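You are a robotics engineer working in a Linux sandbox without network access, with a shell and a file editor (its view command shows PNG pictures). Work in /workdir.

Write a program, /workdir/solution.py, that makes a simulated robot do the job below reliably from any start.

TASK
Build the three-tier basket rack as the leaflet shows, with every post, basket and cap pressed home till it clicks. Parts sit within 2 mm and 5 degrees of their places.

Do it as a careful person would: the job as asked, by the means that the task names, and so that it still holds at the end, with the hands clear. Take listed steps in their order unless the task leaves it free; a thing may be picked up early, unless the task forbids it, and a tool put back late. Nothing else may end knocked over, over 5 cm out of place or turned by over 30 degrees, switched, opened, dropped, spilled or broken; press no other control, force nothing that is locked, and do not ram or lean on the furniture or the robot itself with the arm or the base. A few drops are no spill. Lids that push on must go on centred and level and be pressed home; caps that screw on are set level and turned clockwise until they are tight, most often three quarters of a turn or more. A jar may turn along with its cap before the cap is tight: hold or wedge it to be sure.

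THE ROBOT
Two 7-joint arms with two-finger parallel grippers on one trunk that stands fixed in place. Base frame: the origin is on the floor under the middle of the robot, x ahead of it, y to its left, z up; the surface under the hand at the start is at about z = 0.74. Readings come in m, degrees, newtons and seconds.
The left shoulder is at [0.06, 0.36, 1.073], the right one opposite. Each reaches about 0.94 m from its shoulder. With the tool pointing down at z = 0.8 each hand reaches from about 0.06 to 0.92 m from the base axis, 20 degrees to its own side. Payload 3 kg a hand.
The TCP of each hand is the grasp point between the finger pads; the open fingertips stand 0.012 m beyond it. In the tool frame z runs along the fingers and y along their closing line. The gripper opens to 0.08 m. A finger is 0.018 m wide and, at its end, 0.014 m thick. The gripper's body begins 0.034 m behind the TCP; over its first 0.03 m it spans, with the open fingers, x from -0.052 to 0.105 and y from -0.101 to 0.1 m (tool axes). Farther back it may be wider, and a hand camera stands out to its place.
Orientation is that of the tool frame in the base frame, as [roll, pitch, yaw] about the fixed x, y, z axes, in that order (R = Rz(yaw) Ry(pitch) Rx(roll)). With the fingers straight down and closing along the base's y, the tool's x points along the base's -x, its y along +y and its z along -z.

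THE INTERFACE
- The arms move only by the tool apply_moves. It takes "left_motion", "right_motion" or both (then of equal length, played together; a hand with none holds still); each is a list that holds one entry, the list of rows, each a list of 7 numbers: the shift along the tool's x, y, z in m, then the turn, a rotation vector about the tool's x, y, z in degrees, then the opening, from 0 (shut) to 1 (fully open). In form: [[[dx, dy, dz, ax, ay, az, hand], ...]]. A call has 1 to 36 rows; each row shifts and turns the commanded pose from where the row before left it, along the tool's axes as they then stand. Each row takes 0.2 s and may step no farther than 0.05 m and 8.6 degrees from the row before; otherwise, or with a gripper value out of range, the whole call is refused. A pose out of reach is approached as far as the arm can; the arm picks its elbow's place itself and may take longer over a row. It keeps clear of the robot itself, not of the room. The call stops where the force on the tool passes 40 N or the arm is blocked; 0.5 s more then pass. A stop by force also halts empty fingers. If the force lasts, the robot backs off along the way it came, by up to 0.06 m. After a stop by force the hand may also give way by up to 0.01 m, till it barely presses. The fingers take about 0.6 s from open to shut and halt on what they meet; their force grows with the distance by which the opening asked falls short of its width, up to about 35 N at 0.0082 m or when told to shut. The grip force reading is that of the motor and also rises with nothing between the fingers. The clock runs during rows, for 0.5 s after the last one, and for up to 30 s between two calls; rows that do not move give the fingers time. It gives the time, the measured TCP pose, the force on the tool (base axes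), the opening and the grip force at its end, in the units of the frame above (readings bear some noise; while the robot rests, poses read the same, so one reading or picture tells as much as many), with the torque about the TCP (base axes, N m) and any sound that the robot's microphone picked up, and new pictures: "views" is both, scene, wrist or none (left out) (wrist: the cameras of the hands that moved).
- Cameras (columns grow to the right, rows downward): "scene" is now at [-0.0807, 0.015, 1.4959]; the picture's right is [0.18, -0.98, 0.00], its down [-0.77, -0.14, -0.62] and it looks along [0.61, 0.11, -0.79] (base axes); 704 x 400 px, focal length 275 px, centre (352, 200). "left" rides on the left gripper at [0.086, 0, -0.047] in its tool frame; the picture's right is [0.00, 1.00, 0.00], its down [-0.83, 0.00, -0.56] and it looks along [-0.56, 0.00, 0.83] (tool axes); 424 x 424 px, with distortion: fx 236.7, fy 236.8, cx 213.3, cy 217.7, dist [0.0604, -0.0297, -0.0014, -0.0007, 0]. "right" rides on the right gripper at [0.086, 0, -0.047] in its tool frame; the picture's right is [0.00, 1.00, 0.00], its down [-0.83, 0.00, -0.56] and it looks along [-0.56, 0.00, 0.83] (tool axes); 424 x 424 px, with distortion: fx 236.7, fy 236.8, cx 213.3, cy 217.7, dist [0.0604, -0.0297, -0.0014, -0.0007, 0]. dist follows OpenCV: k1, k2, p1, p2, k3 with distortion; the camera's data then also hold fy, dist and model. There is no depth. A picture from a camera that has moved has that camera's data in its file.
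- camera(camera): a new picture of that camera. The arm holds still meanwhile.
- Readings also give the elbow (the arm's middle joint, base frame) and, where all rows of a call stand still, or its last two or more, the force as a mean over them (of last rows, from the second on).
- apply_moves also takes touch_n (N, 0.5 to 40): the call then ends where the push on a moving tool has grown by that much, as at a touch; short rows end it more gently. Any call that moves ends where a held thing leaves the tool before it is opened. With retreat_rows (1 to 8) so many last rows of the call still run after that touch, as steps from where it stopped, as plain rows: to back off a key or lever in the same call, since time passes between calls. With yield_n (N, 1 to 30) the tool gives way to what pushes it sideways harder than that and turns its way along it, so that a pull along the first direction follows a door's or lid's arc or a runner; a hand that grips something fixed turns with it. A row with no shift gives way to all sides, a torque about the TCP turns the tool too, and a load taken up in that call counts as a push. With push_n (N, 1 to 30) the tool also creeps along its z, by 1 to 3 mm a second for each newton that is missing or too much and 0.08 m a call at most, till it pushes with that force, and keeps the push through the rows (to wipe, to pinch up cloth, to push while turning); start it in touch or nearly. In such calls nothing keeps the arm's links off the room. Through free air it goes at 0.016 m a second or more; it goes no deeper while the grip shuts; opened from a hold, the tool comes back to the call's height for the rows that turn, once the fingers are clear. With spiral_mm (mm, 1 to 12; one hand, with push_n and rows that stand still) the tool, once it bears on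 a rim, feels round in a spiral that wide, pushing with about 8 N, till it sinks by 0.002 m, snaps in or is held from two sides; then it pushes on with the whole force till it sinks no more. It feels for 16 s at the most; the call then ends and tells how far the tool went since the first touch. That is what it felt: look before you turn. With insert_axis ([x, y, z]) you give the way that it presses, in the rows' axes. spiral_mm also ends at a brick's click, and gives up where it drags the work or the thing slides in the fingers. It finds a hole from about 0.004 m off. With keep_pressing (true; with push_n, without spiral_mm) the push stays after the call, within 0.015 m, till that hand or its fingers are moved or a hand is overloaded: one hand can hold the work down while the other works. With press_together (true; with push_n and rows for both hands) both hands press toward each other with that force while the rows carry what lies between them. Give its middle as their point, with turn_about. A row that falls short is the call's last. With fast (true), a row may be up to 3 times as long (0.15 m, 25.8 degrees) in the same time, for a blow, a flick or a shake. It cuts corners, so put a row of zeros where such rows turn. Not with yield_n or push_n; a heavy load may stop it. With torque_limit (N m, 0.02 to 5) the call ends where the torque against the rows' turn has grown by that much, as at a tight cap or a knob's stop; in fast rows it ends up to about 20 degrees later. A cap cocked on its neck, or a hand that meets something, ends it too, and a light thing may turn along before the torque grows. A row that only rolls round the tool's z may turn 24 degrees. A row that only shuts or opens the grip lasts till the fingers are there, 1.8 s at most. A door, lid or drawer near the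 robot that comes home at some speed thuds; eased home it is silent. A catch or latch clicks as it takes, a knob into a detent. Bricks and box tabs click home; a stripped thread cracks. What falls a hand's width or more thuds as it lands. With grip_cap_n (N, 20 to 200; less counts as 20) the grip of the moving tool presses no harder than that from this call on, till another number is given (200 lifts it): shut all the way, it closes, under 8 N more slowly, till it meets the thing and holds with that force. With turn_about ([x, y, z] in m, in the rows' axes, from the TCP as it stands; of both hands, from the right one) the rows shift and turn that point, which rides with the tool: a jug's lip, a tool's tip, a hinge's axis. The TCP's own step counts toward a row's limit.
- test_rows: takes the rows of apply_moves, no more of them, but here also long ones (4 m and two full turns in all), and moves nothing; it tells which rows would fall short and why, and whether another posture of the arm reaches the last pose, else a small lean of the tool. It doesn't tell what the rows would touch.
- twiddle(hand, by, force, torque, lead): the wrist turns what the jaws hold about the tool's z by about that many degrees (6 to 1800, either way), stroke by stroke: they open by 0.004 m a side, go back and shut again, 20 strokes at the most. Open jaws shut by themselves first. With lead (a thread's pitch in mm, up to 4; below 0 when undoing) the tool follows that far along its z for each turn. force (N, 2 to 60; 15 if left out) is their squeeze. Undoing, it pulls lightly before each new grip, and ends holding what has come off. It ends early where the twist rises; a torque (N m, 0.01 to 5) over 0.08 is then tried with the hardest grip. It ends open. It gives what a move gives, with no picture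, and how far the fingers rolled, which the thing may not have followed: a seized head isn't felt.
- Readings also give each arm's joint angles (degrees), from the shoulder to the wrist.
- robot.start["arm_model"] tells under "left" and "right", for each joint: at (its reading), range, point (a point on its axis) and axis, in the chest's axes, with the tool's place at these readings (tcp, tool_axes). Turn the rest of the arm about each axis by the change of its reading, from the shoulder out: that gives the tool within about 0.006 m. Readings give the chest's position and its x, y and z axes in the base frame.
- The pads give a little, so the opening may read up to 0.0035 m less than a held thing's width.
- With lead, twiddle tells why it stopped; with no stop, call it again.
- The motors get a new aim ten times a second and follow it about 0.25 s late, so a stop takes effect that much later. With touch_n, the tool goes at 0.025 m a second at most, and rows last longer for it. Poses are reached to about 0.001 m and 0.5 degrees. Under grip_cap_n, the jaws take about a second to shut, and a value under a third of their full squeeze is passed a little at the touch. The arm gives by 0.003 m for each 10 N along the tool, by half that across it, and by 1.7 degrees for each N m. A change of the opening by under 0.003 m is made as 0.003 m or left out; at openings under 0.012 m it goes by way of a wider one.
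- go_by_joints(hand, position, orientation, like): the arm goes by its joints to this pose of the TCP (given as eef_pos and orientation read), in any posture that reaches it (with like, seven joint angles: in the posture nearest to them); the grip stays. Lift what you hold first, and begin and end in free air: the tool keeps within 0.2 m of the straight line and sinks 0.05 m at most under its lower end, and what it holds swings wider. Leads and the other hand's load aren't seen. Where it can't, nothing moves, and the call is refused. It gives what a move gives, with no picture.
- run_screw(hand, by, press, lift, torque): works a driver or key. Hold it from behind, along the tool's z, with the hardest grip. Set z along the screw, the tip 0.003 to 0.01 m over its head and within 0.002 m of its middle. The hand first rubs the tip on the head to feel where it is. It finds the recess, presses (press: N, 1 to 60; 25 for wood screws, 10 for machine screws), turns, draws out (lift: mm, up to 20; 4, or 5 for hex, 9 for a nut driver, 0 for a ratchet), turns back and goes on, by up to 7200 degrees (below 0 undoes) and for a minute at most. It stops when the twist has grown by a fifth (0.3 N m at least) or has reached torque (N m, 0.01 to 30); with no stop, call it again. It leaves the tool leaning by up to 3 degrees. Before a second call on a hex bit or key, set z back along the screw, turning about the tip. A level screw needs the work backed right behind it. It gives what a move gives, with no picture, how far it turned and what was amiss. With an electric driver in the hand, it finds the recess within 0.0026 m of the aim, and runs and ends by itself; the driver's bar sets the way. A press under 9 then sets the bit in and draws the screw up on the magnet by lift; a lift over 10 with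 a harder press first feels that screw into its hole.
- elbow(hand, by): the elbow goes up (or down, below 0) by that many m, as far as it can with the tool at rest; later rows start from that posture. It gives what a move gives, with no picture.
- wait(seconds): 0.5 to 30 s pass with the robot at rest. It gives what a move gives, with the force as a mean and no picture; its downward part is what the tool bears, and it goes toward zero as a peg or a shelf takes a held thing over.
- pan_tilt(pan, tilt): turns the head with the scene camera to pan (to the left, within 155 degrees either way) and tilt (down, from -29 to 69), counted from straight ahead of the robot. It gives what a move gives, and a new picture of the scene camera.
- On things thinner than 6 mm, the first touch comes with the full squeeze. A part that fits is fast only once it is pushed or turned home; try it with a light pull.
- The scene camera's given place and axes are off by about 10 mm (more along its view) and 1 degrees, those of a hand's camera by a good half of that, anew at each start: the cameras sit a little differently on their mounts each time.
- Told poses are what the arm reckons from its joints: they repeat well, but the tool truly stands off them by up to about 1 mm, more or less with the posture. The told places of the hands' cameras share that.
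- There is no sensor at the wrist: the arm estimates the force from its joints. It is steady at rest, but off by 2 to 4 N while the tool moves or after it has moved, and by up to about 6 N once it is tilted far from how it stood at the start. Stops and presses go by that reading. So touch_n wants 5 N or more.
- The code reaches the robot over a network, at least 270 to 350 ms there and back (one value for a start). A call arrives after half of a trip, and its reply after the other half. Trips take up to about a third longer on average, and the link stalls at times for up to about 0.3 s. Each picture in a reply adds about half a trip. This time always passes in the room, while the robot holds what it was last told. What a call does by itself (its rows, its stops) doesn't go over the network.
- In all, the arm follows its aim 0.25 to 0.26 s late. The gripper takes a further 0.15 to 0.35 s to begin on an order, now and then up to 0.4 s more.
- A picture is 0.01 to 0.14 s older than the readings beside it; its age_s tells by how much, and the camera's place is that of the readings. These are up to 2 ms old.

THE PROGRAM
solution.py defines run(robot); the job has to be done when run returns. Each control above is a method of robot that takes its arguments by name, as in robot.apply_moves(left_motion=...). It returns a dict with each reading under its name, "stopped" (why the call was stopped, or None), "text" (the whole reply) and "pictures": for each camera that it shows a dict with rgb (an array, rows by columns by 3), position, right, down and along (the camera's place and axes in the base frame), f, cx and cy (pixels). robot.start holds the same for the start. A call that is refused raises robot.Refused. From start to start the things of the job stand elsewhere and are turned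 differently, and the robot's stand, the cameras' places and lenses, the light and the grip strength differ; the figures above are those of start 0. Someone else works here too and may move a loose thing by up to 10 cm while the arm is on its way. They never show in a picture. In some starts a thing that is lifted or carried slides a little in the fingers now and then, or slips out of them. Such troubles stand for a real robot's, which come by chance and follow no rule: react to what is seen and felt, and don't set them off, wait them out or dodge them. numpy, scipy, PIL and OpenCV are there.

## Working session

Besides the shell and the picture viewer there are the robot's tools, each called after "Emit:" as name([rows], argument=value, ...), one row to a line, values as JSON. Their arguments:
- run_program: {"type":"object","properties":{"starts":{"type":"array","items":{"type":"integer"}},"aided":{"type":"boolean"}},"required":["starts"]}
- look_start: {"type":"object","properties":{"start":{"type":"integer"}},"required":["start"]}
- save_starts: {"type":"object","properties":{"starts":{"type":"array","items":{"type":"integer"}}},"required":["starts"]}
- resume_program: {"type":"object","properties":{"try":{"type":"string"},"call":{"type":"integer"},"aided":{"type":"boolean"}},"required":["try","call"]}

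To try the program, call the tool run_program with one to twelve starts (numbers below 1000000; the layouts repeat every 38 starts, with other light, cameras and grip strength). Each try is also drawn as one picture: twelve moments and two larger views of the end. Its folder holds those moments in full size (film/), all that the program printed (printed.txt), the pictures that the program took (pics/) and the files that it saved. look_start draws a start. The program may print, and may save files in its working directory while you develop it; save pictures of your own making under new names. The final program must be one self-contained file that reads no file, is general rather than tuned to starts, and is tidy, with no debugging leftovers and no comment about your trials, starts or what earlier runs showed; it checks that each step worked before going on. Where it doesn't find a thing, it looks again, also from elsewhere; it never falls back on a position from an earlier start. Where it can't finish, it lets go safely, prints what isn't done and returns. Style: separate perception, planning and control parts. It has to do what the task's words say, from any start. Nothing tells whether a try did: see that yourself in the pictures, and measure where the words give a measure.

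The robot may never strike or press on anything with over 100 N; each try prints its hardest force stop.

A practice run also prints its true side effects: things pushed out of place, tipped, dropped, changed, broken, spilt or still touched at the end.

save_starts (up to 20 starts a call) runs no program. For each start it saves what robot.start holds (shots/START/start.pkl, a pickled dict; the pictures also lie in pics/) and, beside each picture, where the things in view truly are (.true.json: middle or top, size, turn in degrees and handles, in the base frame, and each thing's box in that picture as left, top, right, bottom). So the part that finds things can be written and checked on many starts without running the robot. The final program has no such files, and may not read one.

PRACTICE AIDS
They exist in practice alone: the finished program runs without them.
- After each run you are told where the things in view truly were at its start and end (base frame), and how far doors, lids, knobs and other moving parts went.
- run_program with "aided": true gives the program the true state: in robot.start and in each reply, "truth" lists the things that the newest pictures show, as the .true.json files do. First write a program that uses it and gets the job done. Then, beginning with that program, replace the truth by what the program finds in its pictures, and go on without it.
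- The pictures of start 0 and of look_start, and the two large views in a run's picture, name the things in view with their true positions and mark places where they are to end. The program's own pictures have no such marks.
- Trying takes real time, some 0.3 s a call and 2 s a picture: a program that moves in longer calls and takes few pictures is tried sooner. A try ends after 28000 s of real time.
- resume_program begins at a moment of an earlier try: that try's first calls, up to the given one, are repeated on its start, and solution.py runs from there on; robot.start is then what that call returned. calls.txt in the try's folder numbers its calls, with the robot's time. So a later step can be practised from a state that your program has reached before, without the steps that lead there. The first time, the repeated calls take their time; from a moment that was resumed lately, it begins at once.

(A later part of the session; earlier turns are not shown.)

```bash
cd /workdir/dev; cat src/40_job.py
```

```text
# ======================================================================================
# Control: the job
# ======================================================================================

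TOUCH = 6                       # newtons
RIM_DOUBT = 0.0018              # a tip this near to the height of a socket's rim rests on it
MOST_STEPS, MOST_TROUBLES = 160, 12             # the latter without a part being fitted
MOST_TROUBLES = 5  #DBG


class Builder:
    """Does the leaflet's steps in turn, and picks up from where things are after a trouble."""

    def __init__(self, robot):
        self.world = World()
        self.arms = {name: Arm(robot, name) for name in SIDES}
        self.first_views = [View(robot.start['pictures'][name], arm) for name, arm in self.arms.items()
                            if name in robot.start['pictures']]
        self.calibrated = set()
        self.surveys = 0
        self.surveyed = False

    def build(self):
        troubles = collections.Counter()
        for _ in range(MOST_STEPS):
            left_to_do = len(self.world.left_to_do())
            if not left_to_do or troubles[left_to_do] >= MOST_TROUBLES:
                break
            try:
                self.next_step()
            except Trouble as trouble:
                print(f'Trying again: {trouble}.')
                log('TROUBLE', trouble)  #DBG
                troubles[left_to_do] += 1
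                if isinstance(trouble, Missing) or troubles[left_to_do] % 2 == 0:
                    self.surveyed = False
                self.get_clear()

    def next_step(self):
        dump('state', [], world=plain(self.world), surveyed=self.surveyed, arms={n: (a.mount, plain(a.load), a.held_gap, a.aim, a.opening) for n, a in self.arms.items()})  #DBG
        arm = next((arm for arm in self.arms.values() if arm.load), None)
        if arm and self.surveyed and ready_to_fit(self.world, arm.load):
            self.fit(arm)
        elif arm:
            self.put_aside(arm)
        elif not self.surveyed:
            self.take_stock()
        elif self.world.unpressed:
            self.press_basket()
        else:
            self.fetch(self.world.next_kind())

    # ---- Getting about ------------------------------------------------------------------

    def travel(self, arm, goal, pivot=(0, 0, 0)):
        for other in self.arms.values():
            if other is not arm:
                self.park(other)
        self.go(arm, goal, pivot)

    def go(self, arm, goal, pivot=(0, 0, 0)):
        arm.move(*plan_route(self.world, arm.name, arm.aim, goal, arm.opening, arm.load, pivot), pivot=pivot)

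    def park(self, arm):
        place = parking_pose(self.world, arm.name)
        if difference(arm.aim, place)[0] > 0.02:
            self.go(arm, place)
        arm.untwist()

    def get_clear(self):
        """Raises the hands off whatever they were at."""
        for arm in self.arms.values():
            with contextlib.suppress(Trouble):
                height = min(0.08, self.world.table + 0.36 - arm.aim[2, 3])
                if height > 0.01:
                    arm.move(within_reach(arm.name, shifted(arm.aim, height * UP)), step=0.02)
                if arm.twist() > 100:
                    self.park(arm)

    def view_from(self, arm, pose, opening=0.06):
        if not arm.load:
            arm.opening = opening
        self.travel(arm, within_reach(arm.name, pose))
        return arm.look()

    # ---- Looking ------------------------------------------------------------------------

    def take_stock(self):
        """Finds the parts that are still to be fitted, looking closer as long as one is missing."""
        world = self.world
        self.survey()
        self.identify_spots()
        for place in hiding_places(world):
            views = self.inspect(place) if world.missing() else None
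            if views:
                world.spots = find_spots(views, world)
                dump('nook', views, world=plain(world))  #DBG
                self.identify_spots()
        log('stock', {k: len(world.parts(k)) for k in POINTS})  #DBG
        self.surveyed = True

    def identify_spots(self):
        """Looks closely at each spot while parts are missing, and at puzzling ones again from other sides."""
        world = self.world
        for spot in 2 * world.spots:
            views = self.inspect(spot) if world.missing() and not world.known_at(spot + 0.01 * UP) else None
            part = views and sight_spot(world, views, spot)
            if views: dump('spot', views, world=plain(world), spot=spot, result=plain(part)); log('   spot', spot.round(3), part and (part.kind, fmt(part.pose)))  #DBG
            if part:
                world.loose.append(part)
                world.spots = [other for other in world.spots if other is not spot]
            elif views:
                world.failed += [view.tool for view in views]
        world.spots = []

    def inspect(self, spot):
        """Two views of a spot from close by, or None if the hands cannot get near."""
        plan = plan_inspection(self.world, spot)
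        views = plan and [self.view_from(self.arms[plan[0]], pose) for pose in plan[1]]
        if views:
            refine_baskets(self.world, views, spot)
        return views

    def survey(self):
        """Looks over the whole table from above; at first, also calibrates the cameras."""
        world, views, self.first_views = self.world, self.first_views, []
        self.surveys += 1
        if not world.boards:
            views += [self.view_from(arm, opening_view(world, arm.name, self.surveys), FULL_GAP)
                      for arm in self.arms.values()]
        area = work_area(world, views)
        if area is None:
            raise Missing('the baskets were not found')
        for arm in self.arms.values():
            views += [self.view_from(arm, pose, FULL_GAP) for pose in survey_views(world, arm.name, area, self.surveys)]
            if arm.name not in self.calibrated:
                self.calibrate(arm, rough_basket(views, 'blue', world.table))
        for view in views:
            view.update()
        read_table(views, world)
        log('survey', {k: len(world.parts(k)) for k in POINTS}, 'table', round(world.table, 4), 'edge', world.front_edge)  #DBG
        dump('survey', views, world=plain(world))  #DBG
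        if not world.boards:
            raise Missing('the boards with the parts were not found')

    def calibrate(self, arm, guess):
        """Finds how the hand camera really sits, from views of the blue basket's floor."""
        if guess is None:
            raise Missing('the blue basket was not found')
        sightings = []
        for pose in calibration_views(arm.name, guess):
            arm.opening = FULL_GAP
            arm.move(pose) if sightings else self.travel(arm, pose)
            sighting = search_basket(arm.look(), 'blue', guess)
            if sighting:
                sightings.append(sighting)
                guess = level_frame((*sighting.pose[:2, 3], guess[2, 3]), yaw_of(sighting.pose))
        if len(sightings) < 4:
            raise Missing('the blue basket was not seen well enough')
        mount, pose, miss = solve_mount(sightings, self.world.table + FOOT_HEIGHT, 0.003 if self.calibrated else 0.01)
        log('calibrated', arm.name, len(sightings), round(miss, 2), mount.round(4), fmt(pose))  #DBG
        if miss > 1.5:
            raise Missing('the blue basket moved while it was looked at')
        share = 0.5 if self.calibrated else 1.0
        self.world.table += share * (pose[2, 3] - FOOT_HEIGHT - self.world.table)
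        arm.mount = mount
        self.calibrated.add(arm.name)

    def locate(self, part, view):
        """Renews a loose part's pose from a view close to it."""
        pose = sight_loose(part, view)
        dump('locate', [view], part=plain(part), result=pose)  #DBG
        log('   locate', part.kind, fmt(part.pose), '->', pose is not None and fmt(pose))  #DBG
        if pose is None:
            self.world.doubted.append(part)
            raise Missing(f'the {name_of(part.kind)} is not where it was')
        part.pose, part.inspected = pose, True
        if self.world.in_rack(part):
            self.world.put(part)

    def locate_rack(self, view, as_seen=False):
        """Renews the rack's pose. False if it has moved, or the hand had to go and look for it."""
        world, arm = self.world, view.arm
        before, pose = world.rack, sight_rack(world, view)
        dump('rack', [view], before=before, tiers=self.world.tiers, result=pose)  #DBG
        seen_at_once = pose is not None
        for overview in rack_overviews(world, arm.aim):
            if pose is None:
                log('   rack not seen')  #DBG
                view = self.view_from(arm, overview)
                pose = sight_rack(world, view.past(arm.load))
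        if pose is None:
            raise Trouble('the rack was not seen')
        world.rack = pose if as_seen else at_known_height(view, pose, world.floor_height())
        log('   rack', fmt(pose))  #DBG
        distance, angle = difference(before, world.rack)
        return seen_at_once and distance < 0.015 and angle < 8

    def locate_load(self, arm, view):
        pose = sight_load(view, arm.load)
        dump('load', [view], part=plain(arm.load), result=pose)  #DBG
        if pose is None:
            log('   load not seen')  #DBG
        else:
            arm.load.pose = pose

    # ---- Picking up and putting down ----------------------------------------------------

    def fetch(self, kind):
        """Gets the next part into a hand, or first one that is in the way."""
        world = self.world
        if kind == 'blue':
            world.site = world.rack = plan_rack_place(world)
            log('site', fmt(world.rack))  #DBG
        self.shift_basket(plan_rack_return(world))
        part = choose_part(world, kind)
        if part is None:
            world.doubted.clear()
            raise Missing(f'no {name_of(kind)} was found')
        for _ in range(2):
            if not self.shift_basket(plan_room(world, part)):
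                break
        arm, purpose = self.pick_up(part, plan_grasp)
        if purpose == 'hand over':
            arm = self.hand_over(arm)
        if purpose != 'fit' and (purpose, part.kind) != ('hand over', 'post'):
            self.put_aside(arm)

    def shift_basket(self, plan):
        """Moves a loose basket or the whole rack over the table, if that is the plan. True if so."""
        if plan:
            basket, shift = plan
            log('shift', basket.kind, shift)  #DBG
            arm, _ = self.pick_up(basket, lambda world, part: plan_shift(world, part, [shift]))
            arm.move(shifted(arm.aim, shift), step=0.02)
            arm.push_down(SHIFT_HEIGHT + 0.012, TOUCH, step=0.002)
            self.world.put(arm.release())
            arm.move(arm.aim @ frame((0, 0, -0.06)), step=0.02)
        return bool(plan)

    def pick_up(self, part, planner):
        """Takes a part by the planner's grasp. Returns the arm, and what its hold is good for."""
        world = self.world
        log('pick', part.kind, fmt(part.pose))  #DBG
        if part.kind == 'divider' and not part.inspected:
            name, pose = facing_view(part)
            self.locate(part, self.view_from(self.arms[name], pose))
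        for attempt in range(4):
            planned = planner(world, part)
            if planned is None:
                world.doubted.append(part)
                raise Missing(f'the {name_of(part.kind)} cannot be grasped')
            arm = self.arms[planned.arm]
            log('   grasp', planned.arm, planned.purpose, round(planned.cost, 2), tool_angles(planned.tool).round(), round(reach_margin(planned.arm, planned.tool), 3))  #DBG
            self.locate(part, self.view_from(arm, planned.tool @ frame((0, 0, -HOVER)), planned.opening))
            grasp = follow_grasp(world, part, planned)
            if grasp and self.reach_for(arm, part, grasp, seen_twice=attempt > 0):
                break
        else:
            raise Missing(f'the {name_of(part.kind)} does not stay in place')
        if not arm.grip(part, grasp.width):
            world.failed.append(grasp.tool)
            arm.set_opening(grasp.opening)
            raise Missing(f'the fingers missed the {name_of(part.kind)}')
        world.take(part)
        if part.kind in SPIGOTS:
            arm.load.pose = between_the_pads(arm.load)
        arm.move(*plan_lift(world, arm.name, arm.aim, arm.load), step=0.01)
        return arm, grasp.purpose

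    def reach_for(self, arm, part, grasp, seen_twice):
        """Puts the open fingers round a part. False, with the hand drawn back, if that failed."""
        before = part.pose
        arm.move(grasp.tool @ frame((0, 0, -0.036)))
        if arm.feel(grasp.tool, 8, step=0.004):
            log('   touched at', fmt(inverse(grasp.tool) @ arm.pose))  #DBG
        arrived = difference(arm.pose, grasp.tool)[0] < 0.004
        if not arrived:
            self.world.failed.append(grasp.tool)
        elif part.kind in COLOURS:
            try:
                self.locate(part, arm.look())
                arrived = is_near(before, part.pose, 0.006, 4)
            except Missing:
                arrived = seen_twice
        if not arrived:
            arm.move(grasp.tool @ frame((0, 0, -HOVER)))
        return arrived

    def hand_over(self, giver):
        """Turns a part round by passing it to the other hand."""
        taker = next(arm for arm in self.arms.values() if arm is not giver)
        kind = giver.load.kind
        log('hand over')  #DBG
        offer, take = plan_hand_over(self.world, giver.name, taker.name, giver.load)
        self.travel(giver, offer)
        self.locate_load(giver, giver.look())
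        offer, take = plan_hand_over(self.world, giver.name, taker.name, giver.load)
        giver.move(offer)
        taker.opening = 0.04
        self.go(taker, take @ frame((0, 0, -0.12)))
        taker.move(take @ frame((0, 0, -0.035)))
        taker.look()  #DBG
        taker.feel(take, 8, step=0.004)
        held = taker.grip(Part(kind, giver.pose @ giver.load.pose), WIDTHS[kind])
        if held:
            taker.load.pose, taker.taken_at = between_the_pads(taker.load), None
            giver.release()
        else:
            taker.set_opening(0.04)
        for arm in (giver, taker) if held else (taker,):
            arm.move(arm.aim @ frame((0, 0, -0.12)))
        if not held:
            raise Trouble(f'the other hand missed the {name_of(kind)}')
        return taker

    def put_aside(self, arm):
        """Stands a held post or cap on a clear spot; failing that, like other parts, it goes back where it was."""
        tool = None
        if arm.load.kind in SPIGOTS:
            self.locate_load(arm, arm.look())
            tool = plan_setting_down(self.world, arm.name, arm.load)
        if tool is None and arm.taken_at is None:
            raise Trouble(f'there is no room to put the {name_of(arm.load.kind)} down')
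        if tool is None:
            tool = arm.taken_at
            self.world.failed.append(tool)
        log('put aside', arm.name, fmt(tool @ arm.load.pose), tool_angles(tool).round())  #DBG
        part = self.set_down(arm, tool)
        if part.kind == 'cap' and tilt_of(part.pose) > 4:           # it may have come to rest in any way
            self.world.spots = [np.r_[part.middle[:2], self.world.ground(part.middle)]]
            self.identify_spots()
        else:
            self.world.put(part)

    def set_down(self, arm, tool):
        """Lowers the load till it stands, allowing for a slide in the fingers, and lets go."""
        self.travel(arm, shifted(tool, 0.022 * UP))
        arm.push_down(0.028, TOUCH, step=0.002)
        log('   down at', fmt(inverse(tool) @ arm.pose))  #DBG
        if arm.pose[2, 3] > tool[2, 3] + 0.016 and tool is not arm.taken_at:
            raise Missing(f'something lies where the {name_of(arm.load.kind)} was to stand')
        part = arm.release()
        part.pose = shifted(part.pose, (tool[2, 3] - arm.pose[2, 3]) * UP)
        arm.move(arm.aim @ frame((0, 0, -0.04)), step=0.02)
        return part

    # ---- Fitting ------------------------------------------------------------------------

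    def fit(self, arm):
        kind = arm.load.kind
        log('fit', kind, arm.name)  #DBG
        if kind == 'blue':
            self.lay_base(arm)
        elif kind in COLOURS:
            self.stack_basket(arm)
        elif kind == 'divider':
            self.slot_divider(arm)
        else:
            self.plug_in(arm)

    def lay_base(self, arm):
        world = self.world
        self.locate_load(arm, arm.look())
        basket = self.set_down(arm, basket_placing(arm.name, arm.load.pose, world.rack)[0])
        world.add_tier(basket)
        arm.rise(0.04)
        self.locate_rack(arm.look())

    def hover_over(self, arm, place, height):
        """Brings the held part over its place, and measures both in one picture."""
        for _ in range(3):
            cost, home = plan_fitting(self.world, arm.name, arm.load.kind, arm.load.pose, place)
            if not np.isfinite(cost):
                break
            view = self.view_from(arm, shifted(home, height * UP))
            self.locate_load(arm, view)
            if self.locate_rack(view.past(arm.load)):
                return refit(self.world, arm.load, place, home)
        raise Trouble(f'the place of the {name_of(arm.load.kind)} is out of reach')

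    def plug_in(self, arm):
        """Puts the held post or cap into a socket and presses it home."""
        world, kind = self.world, arm.load.kind
        cost, socket = best_place(world, arm.name, kind, arm.load.pose)
        if not np.isfinite(cost):
            return self.put_aside(arm)
        misses = []
        for _ in range(4):
            home = self.hover_over(arm, socket, 0.04 if kind == 'post' else 0.085)
            over_rim = self.feel_for_socket(arm, home, misses)
            if -0.013 < over_rim < -RIM_DOUBT and arm.press_till_click(0.02, (20, 30)):
                arm.release()
                world.filled.append(socket)
                return arm.rise(0.04)
            if over_rim > -0.005:
                arm.load.pose = shifted(arm.load.pose, over_rim * UP)       # it hangs deeper than was thought
            arm.rise(0.02)
        self.put_aside(arm)
        raise Trouble(f'the {kind} does not go into its socket')

    def feel_for_socket(self, arm, home, misses):
        """Tries spot after spot while the tip meets the rim. Gives its last height over the rim.

        The tool poses at which it met the rim are added to `misses`.
        """
        def tip_from_home(tool):
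            return ((tool - home) @ arm.load.pose)[:3, 3]

        rim = ON_THE_RIM[arm.load.kind]
        for start in (0.006, *[0.003] * 6):
            offset = likeliest_offset([tip_from_home(tool)[:2] for tool in misses])
            arm.approach(shifted(home, offset + (rim + start) * UP))
            arm.feel(at_height(arm.aim, home[2, 3] - 0.004), TOUCH, step=0.002)
            log('   poke', fmt(inverse(home @ arm.load.pose) @ arm.pose @ arm.load.pose), arm.force)  #DBG
            over_rim = tip_from_home(arm.pose)[2] - rim
            if abs(over_rim) > RIM_DOUBT:
                break
            misses.append(arm.pose)
        return over_rim

    def stack_basket(self, arm):
        """Sets the held basket onto the four posts."""
        for _ in range(4):
            home = self.hover_with_basket(arm)
            if self.feel_for_posts(arm, home):
                self.world.add_tier(arm.release())
                self.world.unpressed = True
                return arm.move(arm.aim @ frame((0, 0, -0.05)), step=0.02)
            arm.move(at_height(arm.aim, home[2, 3] + PEEK_HEIGHT))
        raise Trouble(f'the {name_of(arm.load.kind)} does not go onto the posts')

    def hover_with_basket(self, arm):
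        """Measures the held basket and the one below in one picture; gives the tool's pose at home."""
        world = self.world
        for _ in range(3):
            home, _ = basket_placing(arm.name, arm.load.pose, world.next_tier())
            view = self.view_from(arm, peeking_pose(home, arm.load))
            log('   peek', round(transform(arm.aim, arm.load.middle)[0] - world.front_edge, 3), round(reach_margin(arm.name, peeking_pose(home, arm.load)), 3), round(clearance(arm.name, arm.aim, .02, world.scenery, arm.load), 3), (transform(arm.aim, arm.load.middle) - world.rack[:3, 3]).round(3))  #DBG
            self.locate_load(arm, view)
            log('   held', fmt(arm.load.pose))  #DBG
            if self.locate_rack(view.past(arm.load), as_seen=True):
                home, _ = basket_placing(arm.name, arm.load.pose, world.next_tier())
                if reach_margin(arm.name, shifted(home, PEEK_HEIGHT * UP)) < -0.008:
                    raise Missing('the rack has moved out of reach')
                arm.move(shifted(home, PEEK_HEIGHT * UP))
                return home
        raise Trouble('the rack does not stay in place')

    def feel_for_posts(self, arm, home):
        """Lowers the held basket, and rubs it round if it sits on the posts. True once they are in."""
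        arm.approach(shifted(home, 0.0145 * UP))
        for radius in (0.0018, 0.0028, None):
            arm.feel(at_height(arm.aim, home[2, 3] - 0.004), TOUCH, step=0.002)
            log('   poke', fmt(inverse(home @ arm.load.pose) @ arm.pose @ arm.load.pose), arm.force)  #DBG
            if arm.pose[2, 3] < home[2, 3] + 0.0065:
                return True
            if radius:
                arm.circle(radius)
        return False

    def press_basket(self):
        """Presses the top basket home in the middle of its floor, with shut fingers."""
        world = self.world
        nearest_first = sorted(SIDES, key=lambda name: abs(self.arms[name].aim[1, 3]))
        for _ in range(3):
            name, tool = plan_pressing(world, nearest_first)
            if self.locate_rack(self.view_from(self.arms[name], shifted(tool, 0.11 * UP), 0.0)):
                break
        arm, tool = self.arms[name], plan_pressing(world, [name])[1]
        self.travel(arm, shifted(tool, 0.11 * UP))
        arm.move(shifted(tool, 0.016 * UP))
        clicked = arm.press_till_click(0.045, (24, 32))
        arm.rise(0.1, step=0.04)
        world.unpressed = False
        if not clicked:
            world.give_up_tier()
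            raise Trouble(f'the {name_of(COLOURS[world.tiers])} did not click')

    def slot_divider(self, arm):
        """Slides the held divider down its slots, trying it a little to either end if it sticks."""
        world = self.world
        cost, slot = best_place(world, arm.name, 'divider', arm.load.pose)
        if not np.isfinite(cost):
            return self.put_aside(arm)
        for along in (0, 0.002, -0.002, 0, 0.004, -0.004):
            home = self.hover_over(arm, slot, 0.075) @ frame((along, 0, 0))
            arm.approach(shifted(home, 0.046 * UP))
            if not arm.feel(at_height(arm.aim, home[2, 3] + 0.031), TOUCH, step=0.002):
                arm.rock_down(home[2, 3] + 0.009, TOUCH)
                arm.feel(at_height(arm.aim, home[2, 3] - 0.004), TOUCH)
            log('   poke', fmt(inverse(home @ arm.load.pose) @ arm.pose @ arm.load.pose), arm.force)  #DBG
            if arm.pose[2, 3] < home[2, 3] + 0.014 and self.between_ribs(arm, slot) and self.seat_divider(arm, slot):
                world.slotted.append(slot)
                return arm.rise(0.06)
            arm.rise(0.006, step=0.002)
            arm.wait(5)                                 # a divider that is wedged works itself loose
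            arm.move(at_height(arm.aim, home[2, 3] + 0.06), step=0.004)
        raise Trouble('the divider does not go into its slots')

    def between_ribs(self, arm, slot):
        """Whether a picture shows both ends of the held divider in their slots."""
        view = arm.look()
        self.locate_load(arm, view)
        rack = sight_rack(self.world, view.past(arm.load), CLOSE_FAITH)
        if rack is not None:
            self.world.rack = at_known_height(view, rack, self.world.floor_height())
        log('   in slot', fmt(inverse(self.world.seat('divider', slot)) @ arm.pose @ arm.load.pose))  #DBG
        return off_slot(self.world, slot, arm.pose @ arm.load.pose) < 0.0022

    def seat_divider(self, arm, slot):
        """Lets go of the divider and presses on its tab. Takes it again if the tab stands too high."""
        seat = self.world.seat('divider', slot)
        tool = at_height(arm.aim, seat[2, 3] + DIVIDER_GRIP)
        divider = arm.release()
        arm.move(shifted(tool, 0.042 * UP), step=0.02)
        arm.set_opening(0.0)
        arm.move(arm.aim @ frame((0, 0.006, 0)))
        arm.push_down(0.026, 10)
        excess = arm.pose[2, 3] - FINGERTIP - DIVIDER_HEIGHT - seat[2, 3]
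        log('   tab', round(excess * 1e3, 1))  #DBG
        if abs(excess) < 0.002:
            return True
        if excess < 0:
            arm.rise(0.06)
            raise Missing('the divider is not in its slots')
        arm.rise(0.01)
        arm.set_opening(0.022)
        arm.move(at_height(tool, arm.aim[2, 3]))
        arm.feel(shifted(tool, excess * UP), 8, step=0.004)
        if not arm.grip(Part('divider', at_height(divider.pose, seat[2, 3] + excess)), WIDTHS['divider']):
            arm.set_opening(0.022)
            raise Missing('the fingers missed the divider')
        return False

    def finish(self):
        """Lets go of anything that is still held, and takes the hands away."""
        for arm in self.arms.values():
            with contextlib.suppress(Trouble):
                if arm.load:
                    self.put_aside(arm)
            with contextlib.suppress(Trouble):
                if arm.load:
                    arm.push_down(arm.aim[2, 3] - self.world.table - FINGERTIP, TOUCH, step=0.005)
                    arm.release()
                    arm.rise(0.1)
            with contextlib.suppress(Trouble):
                self.park(arm)


def run(robot):
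    builder = Builder(robot)
    global BUILDER; BUILDER = builder  #DBG
    try:
        builder.build()
    except robot.Refused as refusal:
        print(f'The robot refused a call: {refusal}')
    builder.finish()
    left_to_do = builder.world.left_to_do()
    print('Not done: ' + ', '.join(left_to_do) + '.' if left_to_do else 'The rack is built.')
```

```bash
cd /workdir/dev; cat src/22_plans.py
```

```text
@dataclass
class Grasp:
    """A way to take a part, and what can be done with the part when it is held so."""
    tool: np.ndarray
    opening: float
    width: float
    purpose: str                                        # 'fit', 'hand over' or 'set down'
    cost: float
    least_room: float = 0.003
    arm: str = None
    shift: np.ndarray = None                            # where a basket that is in the way is to go


def turned_tools(part, leans, rolls=(0,), turn=0):
    """Tool orientations, at the origin, whose fingers close across the axis of a post or cap."""
    axis = part.pose[:3, 2]
    if abs(axis[2]) > 0.95:
        yaws, rolls = np.arange(-180, 180, 15), (0,)
    else:
        yaws = np.degrees(np.arctan2(axis[1], axis[0])) + turn + np.array([0, 180])
    return [(tool_pose((0, 0, 0), yaw, lean, roll), wrap(yaw), lean)
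            for yaw in yaws for lean in leans for roll in rolls]


def pads_on(world, tool, point, opening):
    """The tool with the middle of its pads on the point, or as near as the ground allows."""
    tool = shifted(tool, point) @ frame((0, 0, -0.003))
    return shifted(tool, max(0.0, 0.002 - height_over_ground(world, tool, hand_boxes(opening)[:2])) * UP)


def righting_lean(axis_in_tool):
    """The tool's lean that stands a held part's axis upright, or upside down if that is nearer."""
    return wrap(np.degrees(np.arctan2(-axis_in_tool[0], axis_in_tool[2])), 180)


def post_grasps(world, part):
    """A lying post may also be taken askew, which turns it, or by the very fingertips."""
    if tilt_of(part.pose) < 15:
        top = transform(part.pose, (POST_LENGTH - POST_GRIP) * UP)
        return [Grasp(shifted(tool, top), 0.036, WIDTHS['post'], 'fit', abs(yaw) / 90)
                for tool, yaw, _ in turned_tools(part, [0])]
    grasps = []
    for skew, roll in itertools.product((0, 20, -20, 40, -40), (0, 8, -8)):
        opening = 0.012 + (2 * POST_RADIUS + 0.018 * np.sin(np.radians(abs(skew)))) / np.cos(np.radians(skew))
        for (turned, _, lean), along in itertools.product(turned_tools(part, (0, 15, 30, 42, -18), [roll], skew),
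                                                          np.arange(0.019, 0.07, 0.01) if skew else np.arange(0.004, 0.085, 0.008)):
            point = transform(part.pose, along * UP)
            deepest = pads_on(world, turned, point, opening)
            top_is_free = turned[:3, 0] @ part.pose[:3, 2] < -0.9 and 0.015 < along < 0.05 and lean <= 0 and not roll
            for tool in (shifted(deepest, lift * UP) for lift in (0, 0.004, 0.007)):
                depth = point[2] - transform(tool, FINGERTIP * UP)[2]
                passable = top_is_free and depth > 0.001
                if depth > -0.003:
                    grasps.append(Grasp(tool, opening, WIDTHS['post'], 'hand over' if passable else 'set down',
                                        4 * (not passable) + 900 * max(0.0, 0.004 - depth) + abs(skew) / 12
                                        + abs(roll) / 4 + abs(lean) / 15 + 30 * abs(along - 0.03), least_room=0.001))
    return grasps


def cap_grasps(world, part):
    tilt, axis, grasps = tilt_of(part.pose), part.pose[:3, 2], []
    if tilt < 15:
        for tool, yaw, lean in turned_tools(part, (0, 15, 30, 42, -10, -18)):
            tool = shifted(tool, transform(part.pose, CAP_GRIP * UP))
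            grasps.append(Grasp(tool, 0.036, WIDTHS['cap'], 'fit' if lean == 0 else 'set down',
                                abs(yaw) / 180 + (lean != 0) * 3 + abs(lean) / 15))
        return grasps
    for tool, _, lean in turned_tools(part, (-24, -18, -9, 0, 10, 20, 30, 38, 44), (0, 8, -8)):
        seen_from_tool = tool[:3, :3].T @ axis
        needed = righting_lean(seen_from_tool)
        left_over = abs(needed - np.clip(needed, *SETTING_LEANS))
        wrong_way_up = (seen_from_tool[2] > 0) != (tilt > 110)
        cost = (9 if wrong_way_up or left_over > CAP_SLACK else left_over / 10) + abs(lean) / 60 + 4 * (tilt > 110) \
            + abs(tool_angles(tool)[2]) / 4
        grasps.append(Grasp(pads_on(world, tool, transform(part.pose, 0.017 * UP), 0.036),
                            0.036, WIDTHS['cap'], 'set down', cost))
    if tilt < 110:
        grasps += [Grasp(pads_on(world, tool, part.middle, 0.04), 0.04, 0.0225, 'set down', 14)
                   for tool, _, _ in turned_tools(part, (0, 20, -15), turn=90)]
    else:
        for tool, yaw, _ in turned_tools(part, (0, 180 - tilt) if tilt < 165 else (0,)):
            if tool[:3, 2] @ axis > 0.96:
                tool = shifted(tool, part.pose[:3, 3]) @ frame((0, 0, -STEM_GRIP))
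                grasps.append(Grasp(tool, 0.030, WIDTHS['stem'], 'hand over', abs(yaw) / 180))
    return grasps


def divider_grasps(world, part):
    top = transform(part.pose, DIVIDER_GRIP * UP)
    return [Grasp(tool_pose(top, yaw), 0.022, WIDTHS['divider'], 'fit', abs(wrap(yaw + 60 * np.sign(top[1]))) / 180)
            for yaw in yaw_of(part.pose) + np.array([0, 180])]


def basket_grasps(world, part):
    """Near the middle of a long side: deep over its sloping wall or, in a cramped place, by its rim."""
    grasps = []
    for wall, yaw, along in itertools.product((1, -1), (0, 180), (0, 0.012, -0.012, 0.022, -0.022)):
        for lean in (0, 10, -10, 20, -20):
            by_rim = tool_pose((along, wall * RIM_MIDDLE, RIM_GRIP + abs(lean) * 5e-5), yaw, lean)
            by_wall = frame((along, wall * WALL_MIDDLE[0], WALL_MIDDLE[1]), (-wall * np.radians(WALL_SLOPE), 0, 0)) \
                @ tool_pose((0, 0, 0), yaw, lean)
            cost = abs(lean) / 12 + abs(along) * 30
            grasps += [Grasp(part.pose @ by_wall, 0.036, WIDTHS['rim'], 'fit', cost),
                       Grasp(part.pose @ by_rim, 0.032, WIDTHS['rim'], 'fit', cost + 3)]
    return grasps


def rate_grasps(world, part, arms, without=(), wanted=lambda grasp: True):
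    """The possible grasps of a part by these arms, the best first; far worse ones are left out."""
    choices = {'post': post_grasps, 'cap': cap_grasps, 'divider': divider_grasps}.get(part.kind, basket_grasps)
    points, own, rated = world.obstacles([part, *without]), part.points(), []
    points = points[np.abs(points - part.middle).max(1) < 0.45]
    near = points[np.abs(points - part.middle).max(1) < 0.16]
    for grasp in sorted(filter(wanted, choices(world, part)), key=lambda grasp: grasp.cost):
        if len(rated) > 100:
            break
        boxes = hand_boxes(grasp.opening)
        if box_distance(boxes, grasp.tool, near, 0.005) > grasp.least_room and box_distance(boxes[4:], grasp.tool, own) > 0.005:
            failures = sum(is_near(grasp.tool, tool, 0.012, 15) for tool in world.failed)
            costs = [(pose_cost(world, arm, grasp.tool, grasp.opening, points, grasp.least_room), arm) for arm in arms]
            rated += [replace(grasp, cost=grasp.cost + cost + 4 * failures, arm=arm) for cost, arm in costs if np.isfinite(cost)]
    return sorted(rated, key=lambda grasp: grasp.cost)


def basket_placing(arm, held, target):
    """The tool pose that puts a held basket on the target, either way round, and its cost."""
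    tools = [target @ level_frame((0, 0, 0), turn) @ inverse(held) for turn in (0, 180)]
    reach, tool = max(((min(reach_margin(arm, tool), reach_margin(arm, shifted(tool, 0.05 * UP))), tool)
                       for tool in tools), key=lambda item: item[0])
    return tool, 2 * (1 - ramp(reach, 0, 0.06)) if reach > 0 else np.inf


def peeking_pose(home, load):
    """Above a basket's home and to the side, so that the camera also sees the floor below."""
    return shifted(home, PEEK_HEIGHT * UP + PEEK_SHIFT * unit(home[:3, :3] @ (load.pose[:3, 3] * [0, 1, 0])) * [1, 1, 0])


def peeking_cost(world, arm, home, load):
    """How badly a basket hangs beside the rack: over the table's edge, out of reach or against something."""
    tool = peeking_pose(home, load)
    return (3 * (1 - ramp(transform(tool, load.middle)[0] - world.front_edge, 0.04, 0.11))
            + 100 * max(0.0, -reach_margin(arm, tool)) + 8 * (clearance(arm, tool, 0.02, world.scenery, load) < 0.005))


def plan_basket_grasp(world, part, without=()):
    """The best grasp from which the basket can also be put on the rack, or None."""
    def total_cost(grasp):
        load = Part(part.kind, inverse(grasp.tool) @ part.pose)
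        home, cost = basket_placing(grasp.arm, load.pose, world.next_tier())
        return grasp.cost + cost + (peeking_cost(world, grasp.arm, home, load) if world.tiers else 0)

    cost, grasp = min(((total_cost(grasp), grasp) for grasp in rate_grasps(world, part, SIDES, without)),
                      key=lambda item: item[0], default=(np.inf, None))
    return grasp if np.isfinite(cost) else None


def socket_reach(pose):
    """Each arm's reach margin over each socket of the finished rack, if it stands at this pose."""
    return np.array([[reach_margin(arm, tool_pose(socket + 0.28 * UP)) for arm in SIDES] for socket in transform(pose, SOCKETS)])


def well_placed(world, rack, margin=0.0):
    """Whether the rack can be finished at this pose."""
    base = at_height(rack, world.table + FOOT_HEIGHT)
    return min(socket_reach(base).max(1).min(), base[0, 3] - 0.335, 0.12 - abs(base[1, 3] - world.middle[1])) > margin


def plan_rack_place(world):
    """A place between the boards, well back from the table's edge, where the arms reach the rack and have room."""
    middle = world.middle
    tall = np.vstack([part.points() for part in world.parts('post') + world.parts('divider')] + [world.scenery])
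    baskets = np.vstack([part.points() for part in world.parts('pink') + world.parts('yellow')] + [world.scenery])
    caps = np.array([part.middle for part in world.parts('cap')]).reshape(-1, 3)
    hemmed_in = np.array([not rate_grasps(world, cap, SIDES) for cap in world.parts('cap')])
    choices = []
    for x, y in itertools.product(np.arange(max(0.35, world.front_edge + 0.105), 0.78, 0.015),
                                  middle[1] + np.arange(-0.04, 0.041, 0.01)):
        pose = level_frame((x, y, world.table + FOOT_HEIGHT), 90)
        reach = socket_reach(pose)
        to_caps, to_baskets = footprint_distance(pose, caps), footprint_distance(pose, baskets).min(initial=1.0)
        cost = (40 * np.maximum(0.03 - reach.max(1), 0).sum() + 600 * max(0.0, 0.015 - reach.max(1).min())
                + 0.3 * (reach < 0).sum()
                + 100 * max(0.0, world.board_depth(transform(pose, BASKET_CORNERS)).max() + 0.015)
                + 40 * max(0.0, 0.09 - footprint_distance(pose, tall).min(initial=1.0))
                + 100 * max(0.0, 0.03 - to_baskets) + 100 * (to_baskets < 0.012)
                + 0.7 * (to_caps < CAP_ROOM).sum() + 200 * np.maximum(0.06 - to_caps, 0) @ hemmed_in
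                + 5 * abs(y - middle[1]) + abs(x - 0.5) + 20 * max(0.0, 0.42 - x)
                + 40 * max(0.0, world.front_edge + 0.24 - x))
        choices.append((cost, pose))
    log('site cost', min(choice[0] for choice in choices))  #DBG
    return min(choices, key=lambda choice: choice[0])[1]


def shift_cost(world, basket, shift):
    awkward = world.in_rack(basket) * (40 * abs(shift[1]) + 4 * (not well_placed(world, shifted(basket.pose, shift))))
    return SHIFT_COST + 20 * np.linalg.norm(shift) + awkward


def free_shifts(world, basket):
    """Level shifts, the best first, that take a basket or the rack past everything to a clear place."""
    others = world.with_shift(basket, FAR_AWAY).obstacles()
    others = others[footprint_distance(basket.pose, others) < 0.35]
    tall = others[others[:, 2] > world.table + SHIFT_HEIGHT - 0.005]
    leeway = min(0.008, footprint_distance(basket.pose, tall).min(initial=1.0) - 0.001)

    def is_free(shift):
        pose = shifted(basket.pose, shift)
        floor = transform(pose, block((*-FLOOR_HALF, 0), (*FLOOR_HALF, 0), 0.04))
        depth = world.board_depth(floor)
        return (footprint_distance(pose, others).min(initial=1.0) > 0.012 and floor[:, 0].min() > world.front_edge + 0.02
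                and ((depth > -0.02) | (map_values(world.bare, floor) > 0.5)).all()
                and not (world.in_rack(basket) and depth.max() > -0.008)
                and all(footprint_distance(shifted(basket.pose, u * shift), tall).min(initial=1.0) > leeway
                        for u in (0.2, 0.4, 0.6, 0.8)))

    return sorted(filter(is_free, plane_grid((-0.2, -0.2), (0.2, 0.2), 0.02).reshape(-1, 3)),
                  key=lambda shift: shift_cost(world, basket, shift))


def plan_shift(world, basket, shifts):
    """The grasp for the first of these shifts of a basket or the rack that an arm can do, or None."""
    grasps = rate_grasps(world, basket, SIDES) if shifts else []
    around = world.with_shift(basket, FAR_AWAY).obstacles()
    for shift in shifts[:30]:
        after = world.with_shift(basket, shift)
        points = after.obstacles([basket])
        for grasp in grasps[:20]:
            if np.isfinite(pose_cost(after, grasp.arm, shifted(grasp.tool, shift), grasp.opening, points)) \
                    and all(clearance(grasp.arm, shifted(grasp.tool, u * shift + SHIFT_HEIGHT * UP), grasp.opening, around) > 0.003
                            for u in (0.25, 0.5, 0.75)):
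                return replace(grasp, shift=shift)
    return None


def plan_room(world, part):
    """A basket or the rack, and a shift of it that is worth it to get at a part; or None."""
    cost_to_beat = min((grasp.cost for grasp in rate_grasps(world, part, SIDES)), default=np.inf)
    near = [basket for basket in world.baskets() if basket.kind != part.kind and not lies_in(basket, part)
            and footprint_distance(basket.pose, part.points()).min() < 0.12 and cost_to_beat > SHIFT_COST + 2]
    shifts, bulks = ({basket: make(world, basket) for basket in near} for make in (free_shifts, World.bulk))

    def helpful(basket, wanted):
        return list(itertools.islice((shift for shift in shifts[basket] if clearance(
            wanted.arm, wanted.tool, wanted.opening, bulks[basket] + shift) > 0.012), 6))

    choices = []
    for blockers in [*itertools.combinations(near, 1), *itertools.combinations(near, 2)]:
        cleared = functools.reduce(lambda before, basket: before.with_shift(basket, FAR_AWAY), blockers, world)
        for wanted in rate_grasps(cleared, part, SIDES)[::8]:
            moves = [(basket, helpful(basket, wanted)) for basket in blockers]
            if all(options and np.linalg.norm(options[0]) > 0.01 for _, options in moves):
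                choices.append((wanted.cost + sum(shift_cost(world, basket, options[0]) for basket, options in moves), moves))
    for cost, moves in sorted(choices, key=lambda choice: choice[0]):
        plans = [cost < cost_to_beat and plan_shift(world, *move) for move in moves]
        if all(plans):
            return moves[0][0], plans[0].shift
    return None


def plan_rack_return(world):
    """A shift that brings a badly placed rack to where it can be finished, or None."""
< truncated lines 262-303 >
...s(points - target).max(1) < 0.45]
    screens = cKDTree(points[points[:, 2] > spot[2] + 0.027])
    least_height = 0.11 if 'post' in world.missing() else 0.09
    stands = [(0.02, least_height), (0.02, 0.13), (-0.04, 0.13), (0.07, 0.13), (0.12, 0.13), (0.05, 0.2), (0.05, 0.27)]
    choices = []
    for arm, yaw, (ahead, above) in itertools.product(SIDES, np.arange(-180, 180, 20), stands):
        tool = tool_pose(target, yaw) @ frame((ahead, 0, -above))
        cost = pose_cost(world, arm, tool, 0.06, points, least_room=0.01)
        if np.isfinite(cost):
            sight_line = target + np.outer(np.linspace(-0.12, 1, 30), transform(tool, CAMERA_PLACE) - target)
            hidden = 1 - ramp(screens.query(sight_line)[0].min(), 0.005, 0.025)
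            floor_behind = sight_line[0, 0] - 0.02 < world.front_edge
            failures = sum(is_near(tool, other, 0.03, 30) for other in world.failed)
            choices.append((cost + 4 * hidden + 2 * floor_behind + 2 * failures + 8 * above + abs(yaw) / 300
                            + 10 * abs(ahead - 0.02), arm, yaw, tool))
    pairs = [(first[0] + second[0], first[1], [first[3], second[3]])
             for first, second in itertools.combinations(choices, 2)
             if first[1] == second[1] and 55 < abs(wrap(first[2] - second[2])) < 125]
    return min(pairs, key=lambda pair: pair[0])[1:] if pairs else None


def hiding_places(world):
    """Spots that pictures from high above show badly: in the baskets, and under their rims."""
    nooks = [(0, 0, 0), (0, 0.07, 0), (0, -0.07, 0), (0.112, 0, 0), (-0.112, 0, 0)]
    points = [point for basket in world.baskets()[::-1] for point in transform(basket.pose, nooks)]
    return [np.r_[point[:2], world.ground(point)] for point in points]


def free_ground(world, kind):
    """A map of the distance to the nearest spot that is not flat and bare, or is too near the edge or the rack."""
    grid = plane_grid(MAP_LOW, MAP_HIGH, MAP_STEP, world.table)
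    depth, x = world.board_depth(grid), grid[..., 0]
    off_rack = CAP_ROOM - 0.012 if kind == 'cap' and world.tiers < 3 else 0.025
    free = ((depth > 0.002) | (depth < -0.002) & world.bare) & (world.front_edge + 0.015 < x) & (x < world.back_edge)
    for place in (world.rack, world.rack if well_placed(world, world.rack) else world.site):
        free &= footprint_distance(place, grid) > off_rack
    cells = np.round((world.obstacles()[:, :2] - MAP_LOW) / MAP_STEP).astype(int)
    free[tuple(np.clip(cells, 0, np.array(free.shape) - 1).T)] = False
    return ndimage.distance_transform_edt(free) * MAP_STEP


def clear_spots(world, free, arm, next_arms):
    """Spots on which the arm could put its load for one of the next arms, each with a cost, the best first."""
    spots = plane_grid(MAP_LOW, MAP_HIGH, 0.015, world.table).reshape(-1, 3)
    spots = spots[map_values(free, spots) > 0.025]

    def margin(name, spot):
        aside = spot[1] - world.middle[1]
        return min(reach_margin(name, tool_pose(spot + 0.05 * UP)), WORK_WIDTH - 0.02 - abs(aside),
                   MOST_ACROSS - 0.01 + SIDES[name] * aside)

    reach = np.array([min(margin(arm, spot), max(margin(other, spot) for other in next_arms)) for spot in spots])
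    room = cKDTree(world.obstacles()[:, :2]).query(spots[:, :2])[0]
    costs = (3 * (1 - ramp(room, 0.03, 0.09)) + 3 * (1 - ramp(reach, 0, 0.1))
             + 2 * (1 - ramp(spots[:, 0] - world.front_edge, 0.045, 0.1))
             + 3 * (1 - ramp(footprint_distance(world.rack, spots), 0.05, 0.2))
             + 3 * np.linalg.norm((spots - world.rack[:3, 3])[:, :2], axis=1))
    return sorted(zip(costs[reach > 0], spots[reach > 0]), key=lambda item: item[0])


def setting_leans(load):
    """The tool's leans, the best first, at which a held post or cap comes to stand or, at last, to lie."""
    axis = load.pose[:3, 2]
    if abs(axis[1]) > 0.5:
        return [0.0]
    righting = righting_lean(axis)
    most = np.clip(righting, *SETTING_LEANS if load.kind == 'cap' else (-15, 15))
    leans = [lean for lean in most - np.sign(most) * np.array([0, 2, 4, 8, 16])
             if abs(righting - lean) < (CAP_SLACK + 4 if load.kind == 'cap' else 3)]
    return leans + [np.clip(wrap(righting + 90, 180), -20, 42)]


def settled(world, part):
    """A cap that was let go nearly upright or nearly upside down, once it has come to rest."""
    if part.kind != 'cap' or abs(part.pose[2, 2]) < 0.9:
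        return part
    middle = np.r_[part.middle[:2], world.ground(part.middle)] + MIDDLES['cap']
    return Part('cap', centred('cap', middle, np.sign(part.pose[2, 2]) * UP))


def plan_setting_down(world, arm, load):
    """A tool pose that puts the load, upright if it can, on a clear spot from where it can be fitted."""
    points, free = world.obstacles(), free_ground(world, load.kind)
    next_arms = fitting_arms(world, load.kind) or list(SIDES)
    spots = clear_spots(world, free, arm, next_arms) or clear_spots(world, free, arm, [arm])
    for lean in setting_leans(load):
        choices = []
        for tried, (spot_cost, spot) in enumerate(spots[:300]):
            if tried >= 25 and choices:
                break
            for yaw in np.arange(-180, 180, 30):
                tool = tool_pose((0, 0, 0), yaw, lean)
                body = transform(tool, np.vstack(load.bodies()))
                tool = shifted(tool, np.r_[spot[:2] - transform(tool, load.middle)[:2], world.ground(spot) - body[:, 2].min()])
                room = map_values(free, transform(tool, load.points())).min()
                cost = pose_cost(world, arm, tool, 0.036, points, least_room=0.008) if room > 0.008 else np.inf
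                if np.isfinite(cost):
                    may_roll = (3 * abs((tool @ load.pose)[1, 2]) + 3 * (1 - ramp(room, 0.008, 0.03))) * (load.kind == 'post')
                    choices.append((cost + spot_cost + may_roll + abs(wrap(yaw + 45 * SIDES[arm])) / 180, tool))
        choices.sort(key=lambda choice: choice[0])
        for _, tool in choices[:20]:
            if rate_grasps(world, settled(world, Part(load.kind, tool @ load.pose)), next_arms,
                           wanted=lambda grasp: grasp.cost < 2.5):
                return tool
        if choices:
            return choices[0][1]
    return None


def plan_lift(world, arm, tool, load):
    """Waypoints that lift a load that was just gripped, drawing it out first if it lies under a rim."""
    if load.kind in COLOURS or abs((tool @ load.pose)[2, 2]) > 0.7:
        return [shifted(tool, (SHIFT_HEIGHT if load.kind in COLOURS else 0.025) * UP)]
    points = world.obstacles()
    overhead = points[points[:, 2] > transform(tool, load.points())[:, 2].max() + 0.005]
    shifts = [np.zeros(3)] + [reach * np.array([np.cos(a), np.sin(a), 0])
                              for reach in (0.02, 0.04) for a in np.arange(8) * np.pi / 4]
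    shift = max(shifts, key=lambda shift: min(0.003, clearance(arm, shifted(tool, shift + 0.025 * UP), 0.016, overhead, load))
                - 0.01 * np.linalg.norm(shift))
    return [shifted(tool, shift + height * UP) for height in (0.004, 0.025)]


def plan_hand_over(world, giver, taker, load):
    """Tool poses of both hands, low over the rack, with the top of the giver's load pointing at the taker."""
    side, points = SIDES[giver], world.obstacles()
    take = tool_pose((max(0.48, world.rack[0, 3]), world.rack[1, 3] - 0.02 * side, 0), -90 * side, 90)
    offers = [take @ STANDARD_HOLDS[load.kind] @ level_frame((0, 0, 0), turn) @ inverse(load.pose)
              for turn in np.arange(0, 360, 2)]
    offer = max(offers, key=lambda tool: tool[2, 0] - tool[2, 2])
    for z in world.table + np.arange(0.22, 0.42, 0.01):
        if all(clearance(arm, shifted(tool, z * UP) @ frame((0, 0, -back)), 0.04, points) > 0.028
               for arm, tool in ((giver, offer), (taker, take)) for back in (0, 0.12)):
            break
    return shifted(offer, z * UP), shifted(take, z * UP)


def fitting_arms(world, kind):
    """The arms that reach an open place for this kind of part; both, if its turn has not come."""
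    if kind != world.next_kind() or kind in COLOURS:
        return list(SIDES)
    return [arm for arm in SIDES if np.isfinite(best_place(world, arm, kind, STANDARD_HOLDS[kind])[0])]


def plan_grasp(world, part):
    """The grasp that brings a part nearest to being fitted, or None."""
    if part.kind in COLOURS:
        return plan_basket_grasp(world, part)
    grasps = rate_grasps(world, part, SIDES)
    if part.kind == world.next_kind():
        costs = {arm: best_place(world, arm, part.kind, STANDARD_HOLDS[part.kind])[0] for arm in SIDES}
        grasps = [replace(grasp, cost=grasp.cost + min(10, costs[grasp.arm] if grasp.purpose == 'fit' else 10))
                  for grasp in grasps]
    return min(grasps, key=lambda grasp: grasp.cost, default=None)


def follow_grasp(world, part, planned):
    """The grasp nearest to the planned one for the part's renewed pose; None if that is far off."""
    grasps = rate_grasps(world, part, [planned.arm], wanted=lambda grasp: is_near(grasp.tool, planned.tool, 0.025, 12))
    return min(grasps, key=lambda grasp: np.dot(difference(grasp.tool, planned.tool), (1, 0.002))
               + 0.002 * grasp.cost * (part.kind == 'post'), default=None)


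def choose_part(world, kind):
    """The loose part to take next: an easy one, but first those that are in the way of later steps."""
    for part in world.loose:
        failures = sum(np.linalg.norm(tool[:3, 3] - part.middle) < 0.04 for tool in world.failed)
        if world.in_a_basket(part) or (in_the_way(world, part) and failures < 3 and plan_grasp(world, part)):
            return part
    parts = world.parts(kind)
    if kind in COLOURS:
        return next(iter(parts), None)
    ahead = [plan_basket_grasp(world, basket, parts) for basket in world.parts('pink')]

    def cost(part):
        grasp = plan_grasp(world, part)
        aloofness = sum(8 * min(0.3, np.linalg.norm(part.middle - later.tool[:3, 3])) for later in ahead if later)
        aloofness += 50 * min(0.15, footprint_distance(world.rack, part.middle)) * (world.tiers == 1)
        return (grasp.cost if grasp else 50) + aloofness

    return min(parts, key=cost, default=None)


def in_the_way(world, part):
    """Whether a cap, or a post that has strayed from its holder, will be hard to get at once the rack has grown."""
    to_rack = footprint_distance(world.rack, part.middle)
    if part.kind == 'cap':
        return world.tiers < 3 and to_rack < CAP_ROOM
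    holders = np.vstack([transform(board, BOARD_POSTS) for board in world.boards])
    return part.kind == 'post' == world.next_kind() and to_rack < 0.16 \
        and np.linalg.norm(holders - part.pose[:3, 3], axis=1).min() > 0.012


def ready_to_fit(world, load):
    """Whether it is a held part's turn, and it hangs upright under the hand."""
    return load.kind == world.next_kind() and tilt_of(load.pose) > (135 if load.kind in COLOURS else 160)


def between_the_pads(load):
    """A gripped post's or cap's pose in the tool frame, once the flat pads have lined it up."""
    axis = load.pose[:3, 2]
    lined_up = unit(axis * [1, abs(axis[1]) > 0.8, 1])
    return centred(load.kind, (load.middle + (load.middle @ axis) * (lined_up - axis)) * [1, 0, 1], lined_up)


def refit(world, load, place, tool):
    """The tool pose nearest to the given one at which the load is home."""
    seat = world.seat(load.kind, place)
    turn = yaw_of(inverse(seat) @ tool @ load.pose)
    if load.kind == 'divider':
        turn -= wrap(turn, 180)
    return seat @ level_frame((0, 0, 0), turn) @ inverse(load.pose)


def likeliest_offset(misses):
    """Where to feel for a socket next, from where it was seen, after these offsets have missed it."""
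    grid = plane_grid((-0.006, -0.006), (0.006, 0.006), 0.0002)
    belief = (1 + (np.linalg.norm(grid, axis=2) / 0.0018) ** 2) ** -3
    for miss in misses:
        belief *= 0.05 + ramp(np.linalg.norm(grid[..., :2] - miss, axis=2), 0.0005, 0.001)
    return grid.reshape(-1, 3)[blur(belief, 2.5).argmax()]


def off_slot(world, slot, pose):
    """How far to the side of its slots the worse end of a divider is."""
    ends = transform(inverse(world.seat('divider', slot)) @ pose, [(0.055, 0, 0.025), (-0.055, 0, 0.025)])
    return np.abs(ends[:, 1]).max()


def plan_pressing(world, arms):
    """The first arm that can press on the top basket's floor, and its tool pose at the touch."""
    point = transform(world.rack, (FLOOR_HALF_THICKNESS + FINGERTIP) * UP)
    tool = tool_pose(point, wrap(yaw_of(world.rack) + 90, 180))
    return next((arm for arm in arms if reach_margin(arm, shifted(tool, 0.05 * UP)) > 0.02),
                max(arms, key=lambda arm: reach_margin(arm, tool))), tool


def rack_overviews(world, tool):
    """Poses higher up and to the sides, from which to look for a rack that has gone out of sight."""
    height = min(tool[2, 3] + 0.1, world.table + 0.42)
    return [shifted(at_height(tool, height), shift) for shift in ((0, 0, 0), (-0.08, 0.1, 0), (-0.08, -0.1, 0))]


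def parking_pose(world, arm):
    y = world.middle[1] + 0.46 * SIDES[arm] if world.boards else 0.4 * SIDES[arm]
    return tool_pose((0.42, y, world.table + 0.38))


def easy_joints(arm, pose):
    """Rough joint angles, with the elbow straight up, for a pose like the parking pose."""
    x, y = pose[:2, 3] - SHOULDERS[arm][:2]
    inward = -SIDES[arm] * np.degrees(np.arctan2(y, x))
    return [inward, -35.0, 0.0, 144.0, 0.0, 70.0, inward]


def opening_view(world, arm, attempt):
    """A tool pose that overlooks one side of the table; each attempt takes another."""
    x, y = ((0.52, 0.2), (0.36, 0.28), (0.6, 0.42))[attempt % 3]
    return tool_pose((x, y * SIDES[arm], world.table + 0.38))


def work_area(world, views):
    """The point between the two dividers' places, or None if nothing was found to go by."""
    if world.boards:
        return world.middle[:2]
    found = [rough_basket(views, colour, world.table) for colour in COLOURS[1:]]
    found = [pose[:2, 3] for pose in found if pose is not None]
    if not found:
        return None
    x, y = np.mean(found, 0)
    return np.array([x - 0.21, y if len(found) == 2 else y - 0.3 * np.sign(y)])


def survey_views(world, arm, area, attempt):
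    """Tool poses high over one side of the work area, a little different at each attempt."""
    offset = (0.03, 0.0, -0.03)[attempt % 3]
    return [tool_pose((max(0.3, area[0] + x + offset), area[1] + (y + offset) * SIDES[arm], world.table + 0.38), 0, lean)
            for x, y, lean in ((-0.04, 0.47, 10), (0.15, 0.4, 0), (-0.06, 0.28, 10), (-0.04, 0.08, 10), (0.15, 0.12, 0))]


def calibration_views(arm, basket):
    """Tool poses that look at a basket from different sides."""
    return [within_reach(arm, tool_pose(basket[:3, 3], yaw * SIDES[arm], lean) @ frame((0, 0, -0.17)))
            for yaw, lean in ((40, 15), (0, 0), (-45, 25), (-90, 0), (-120, 25), (-165, 10))]
```

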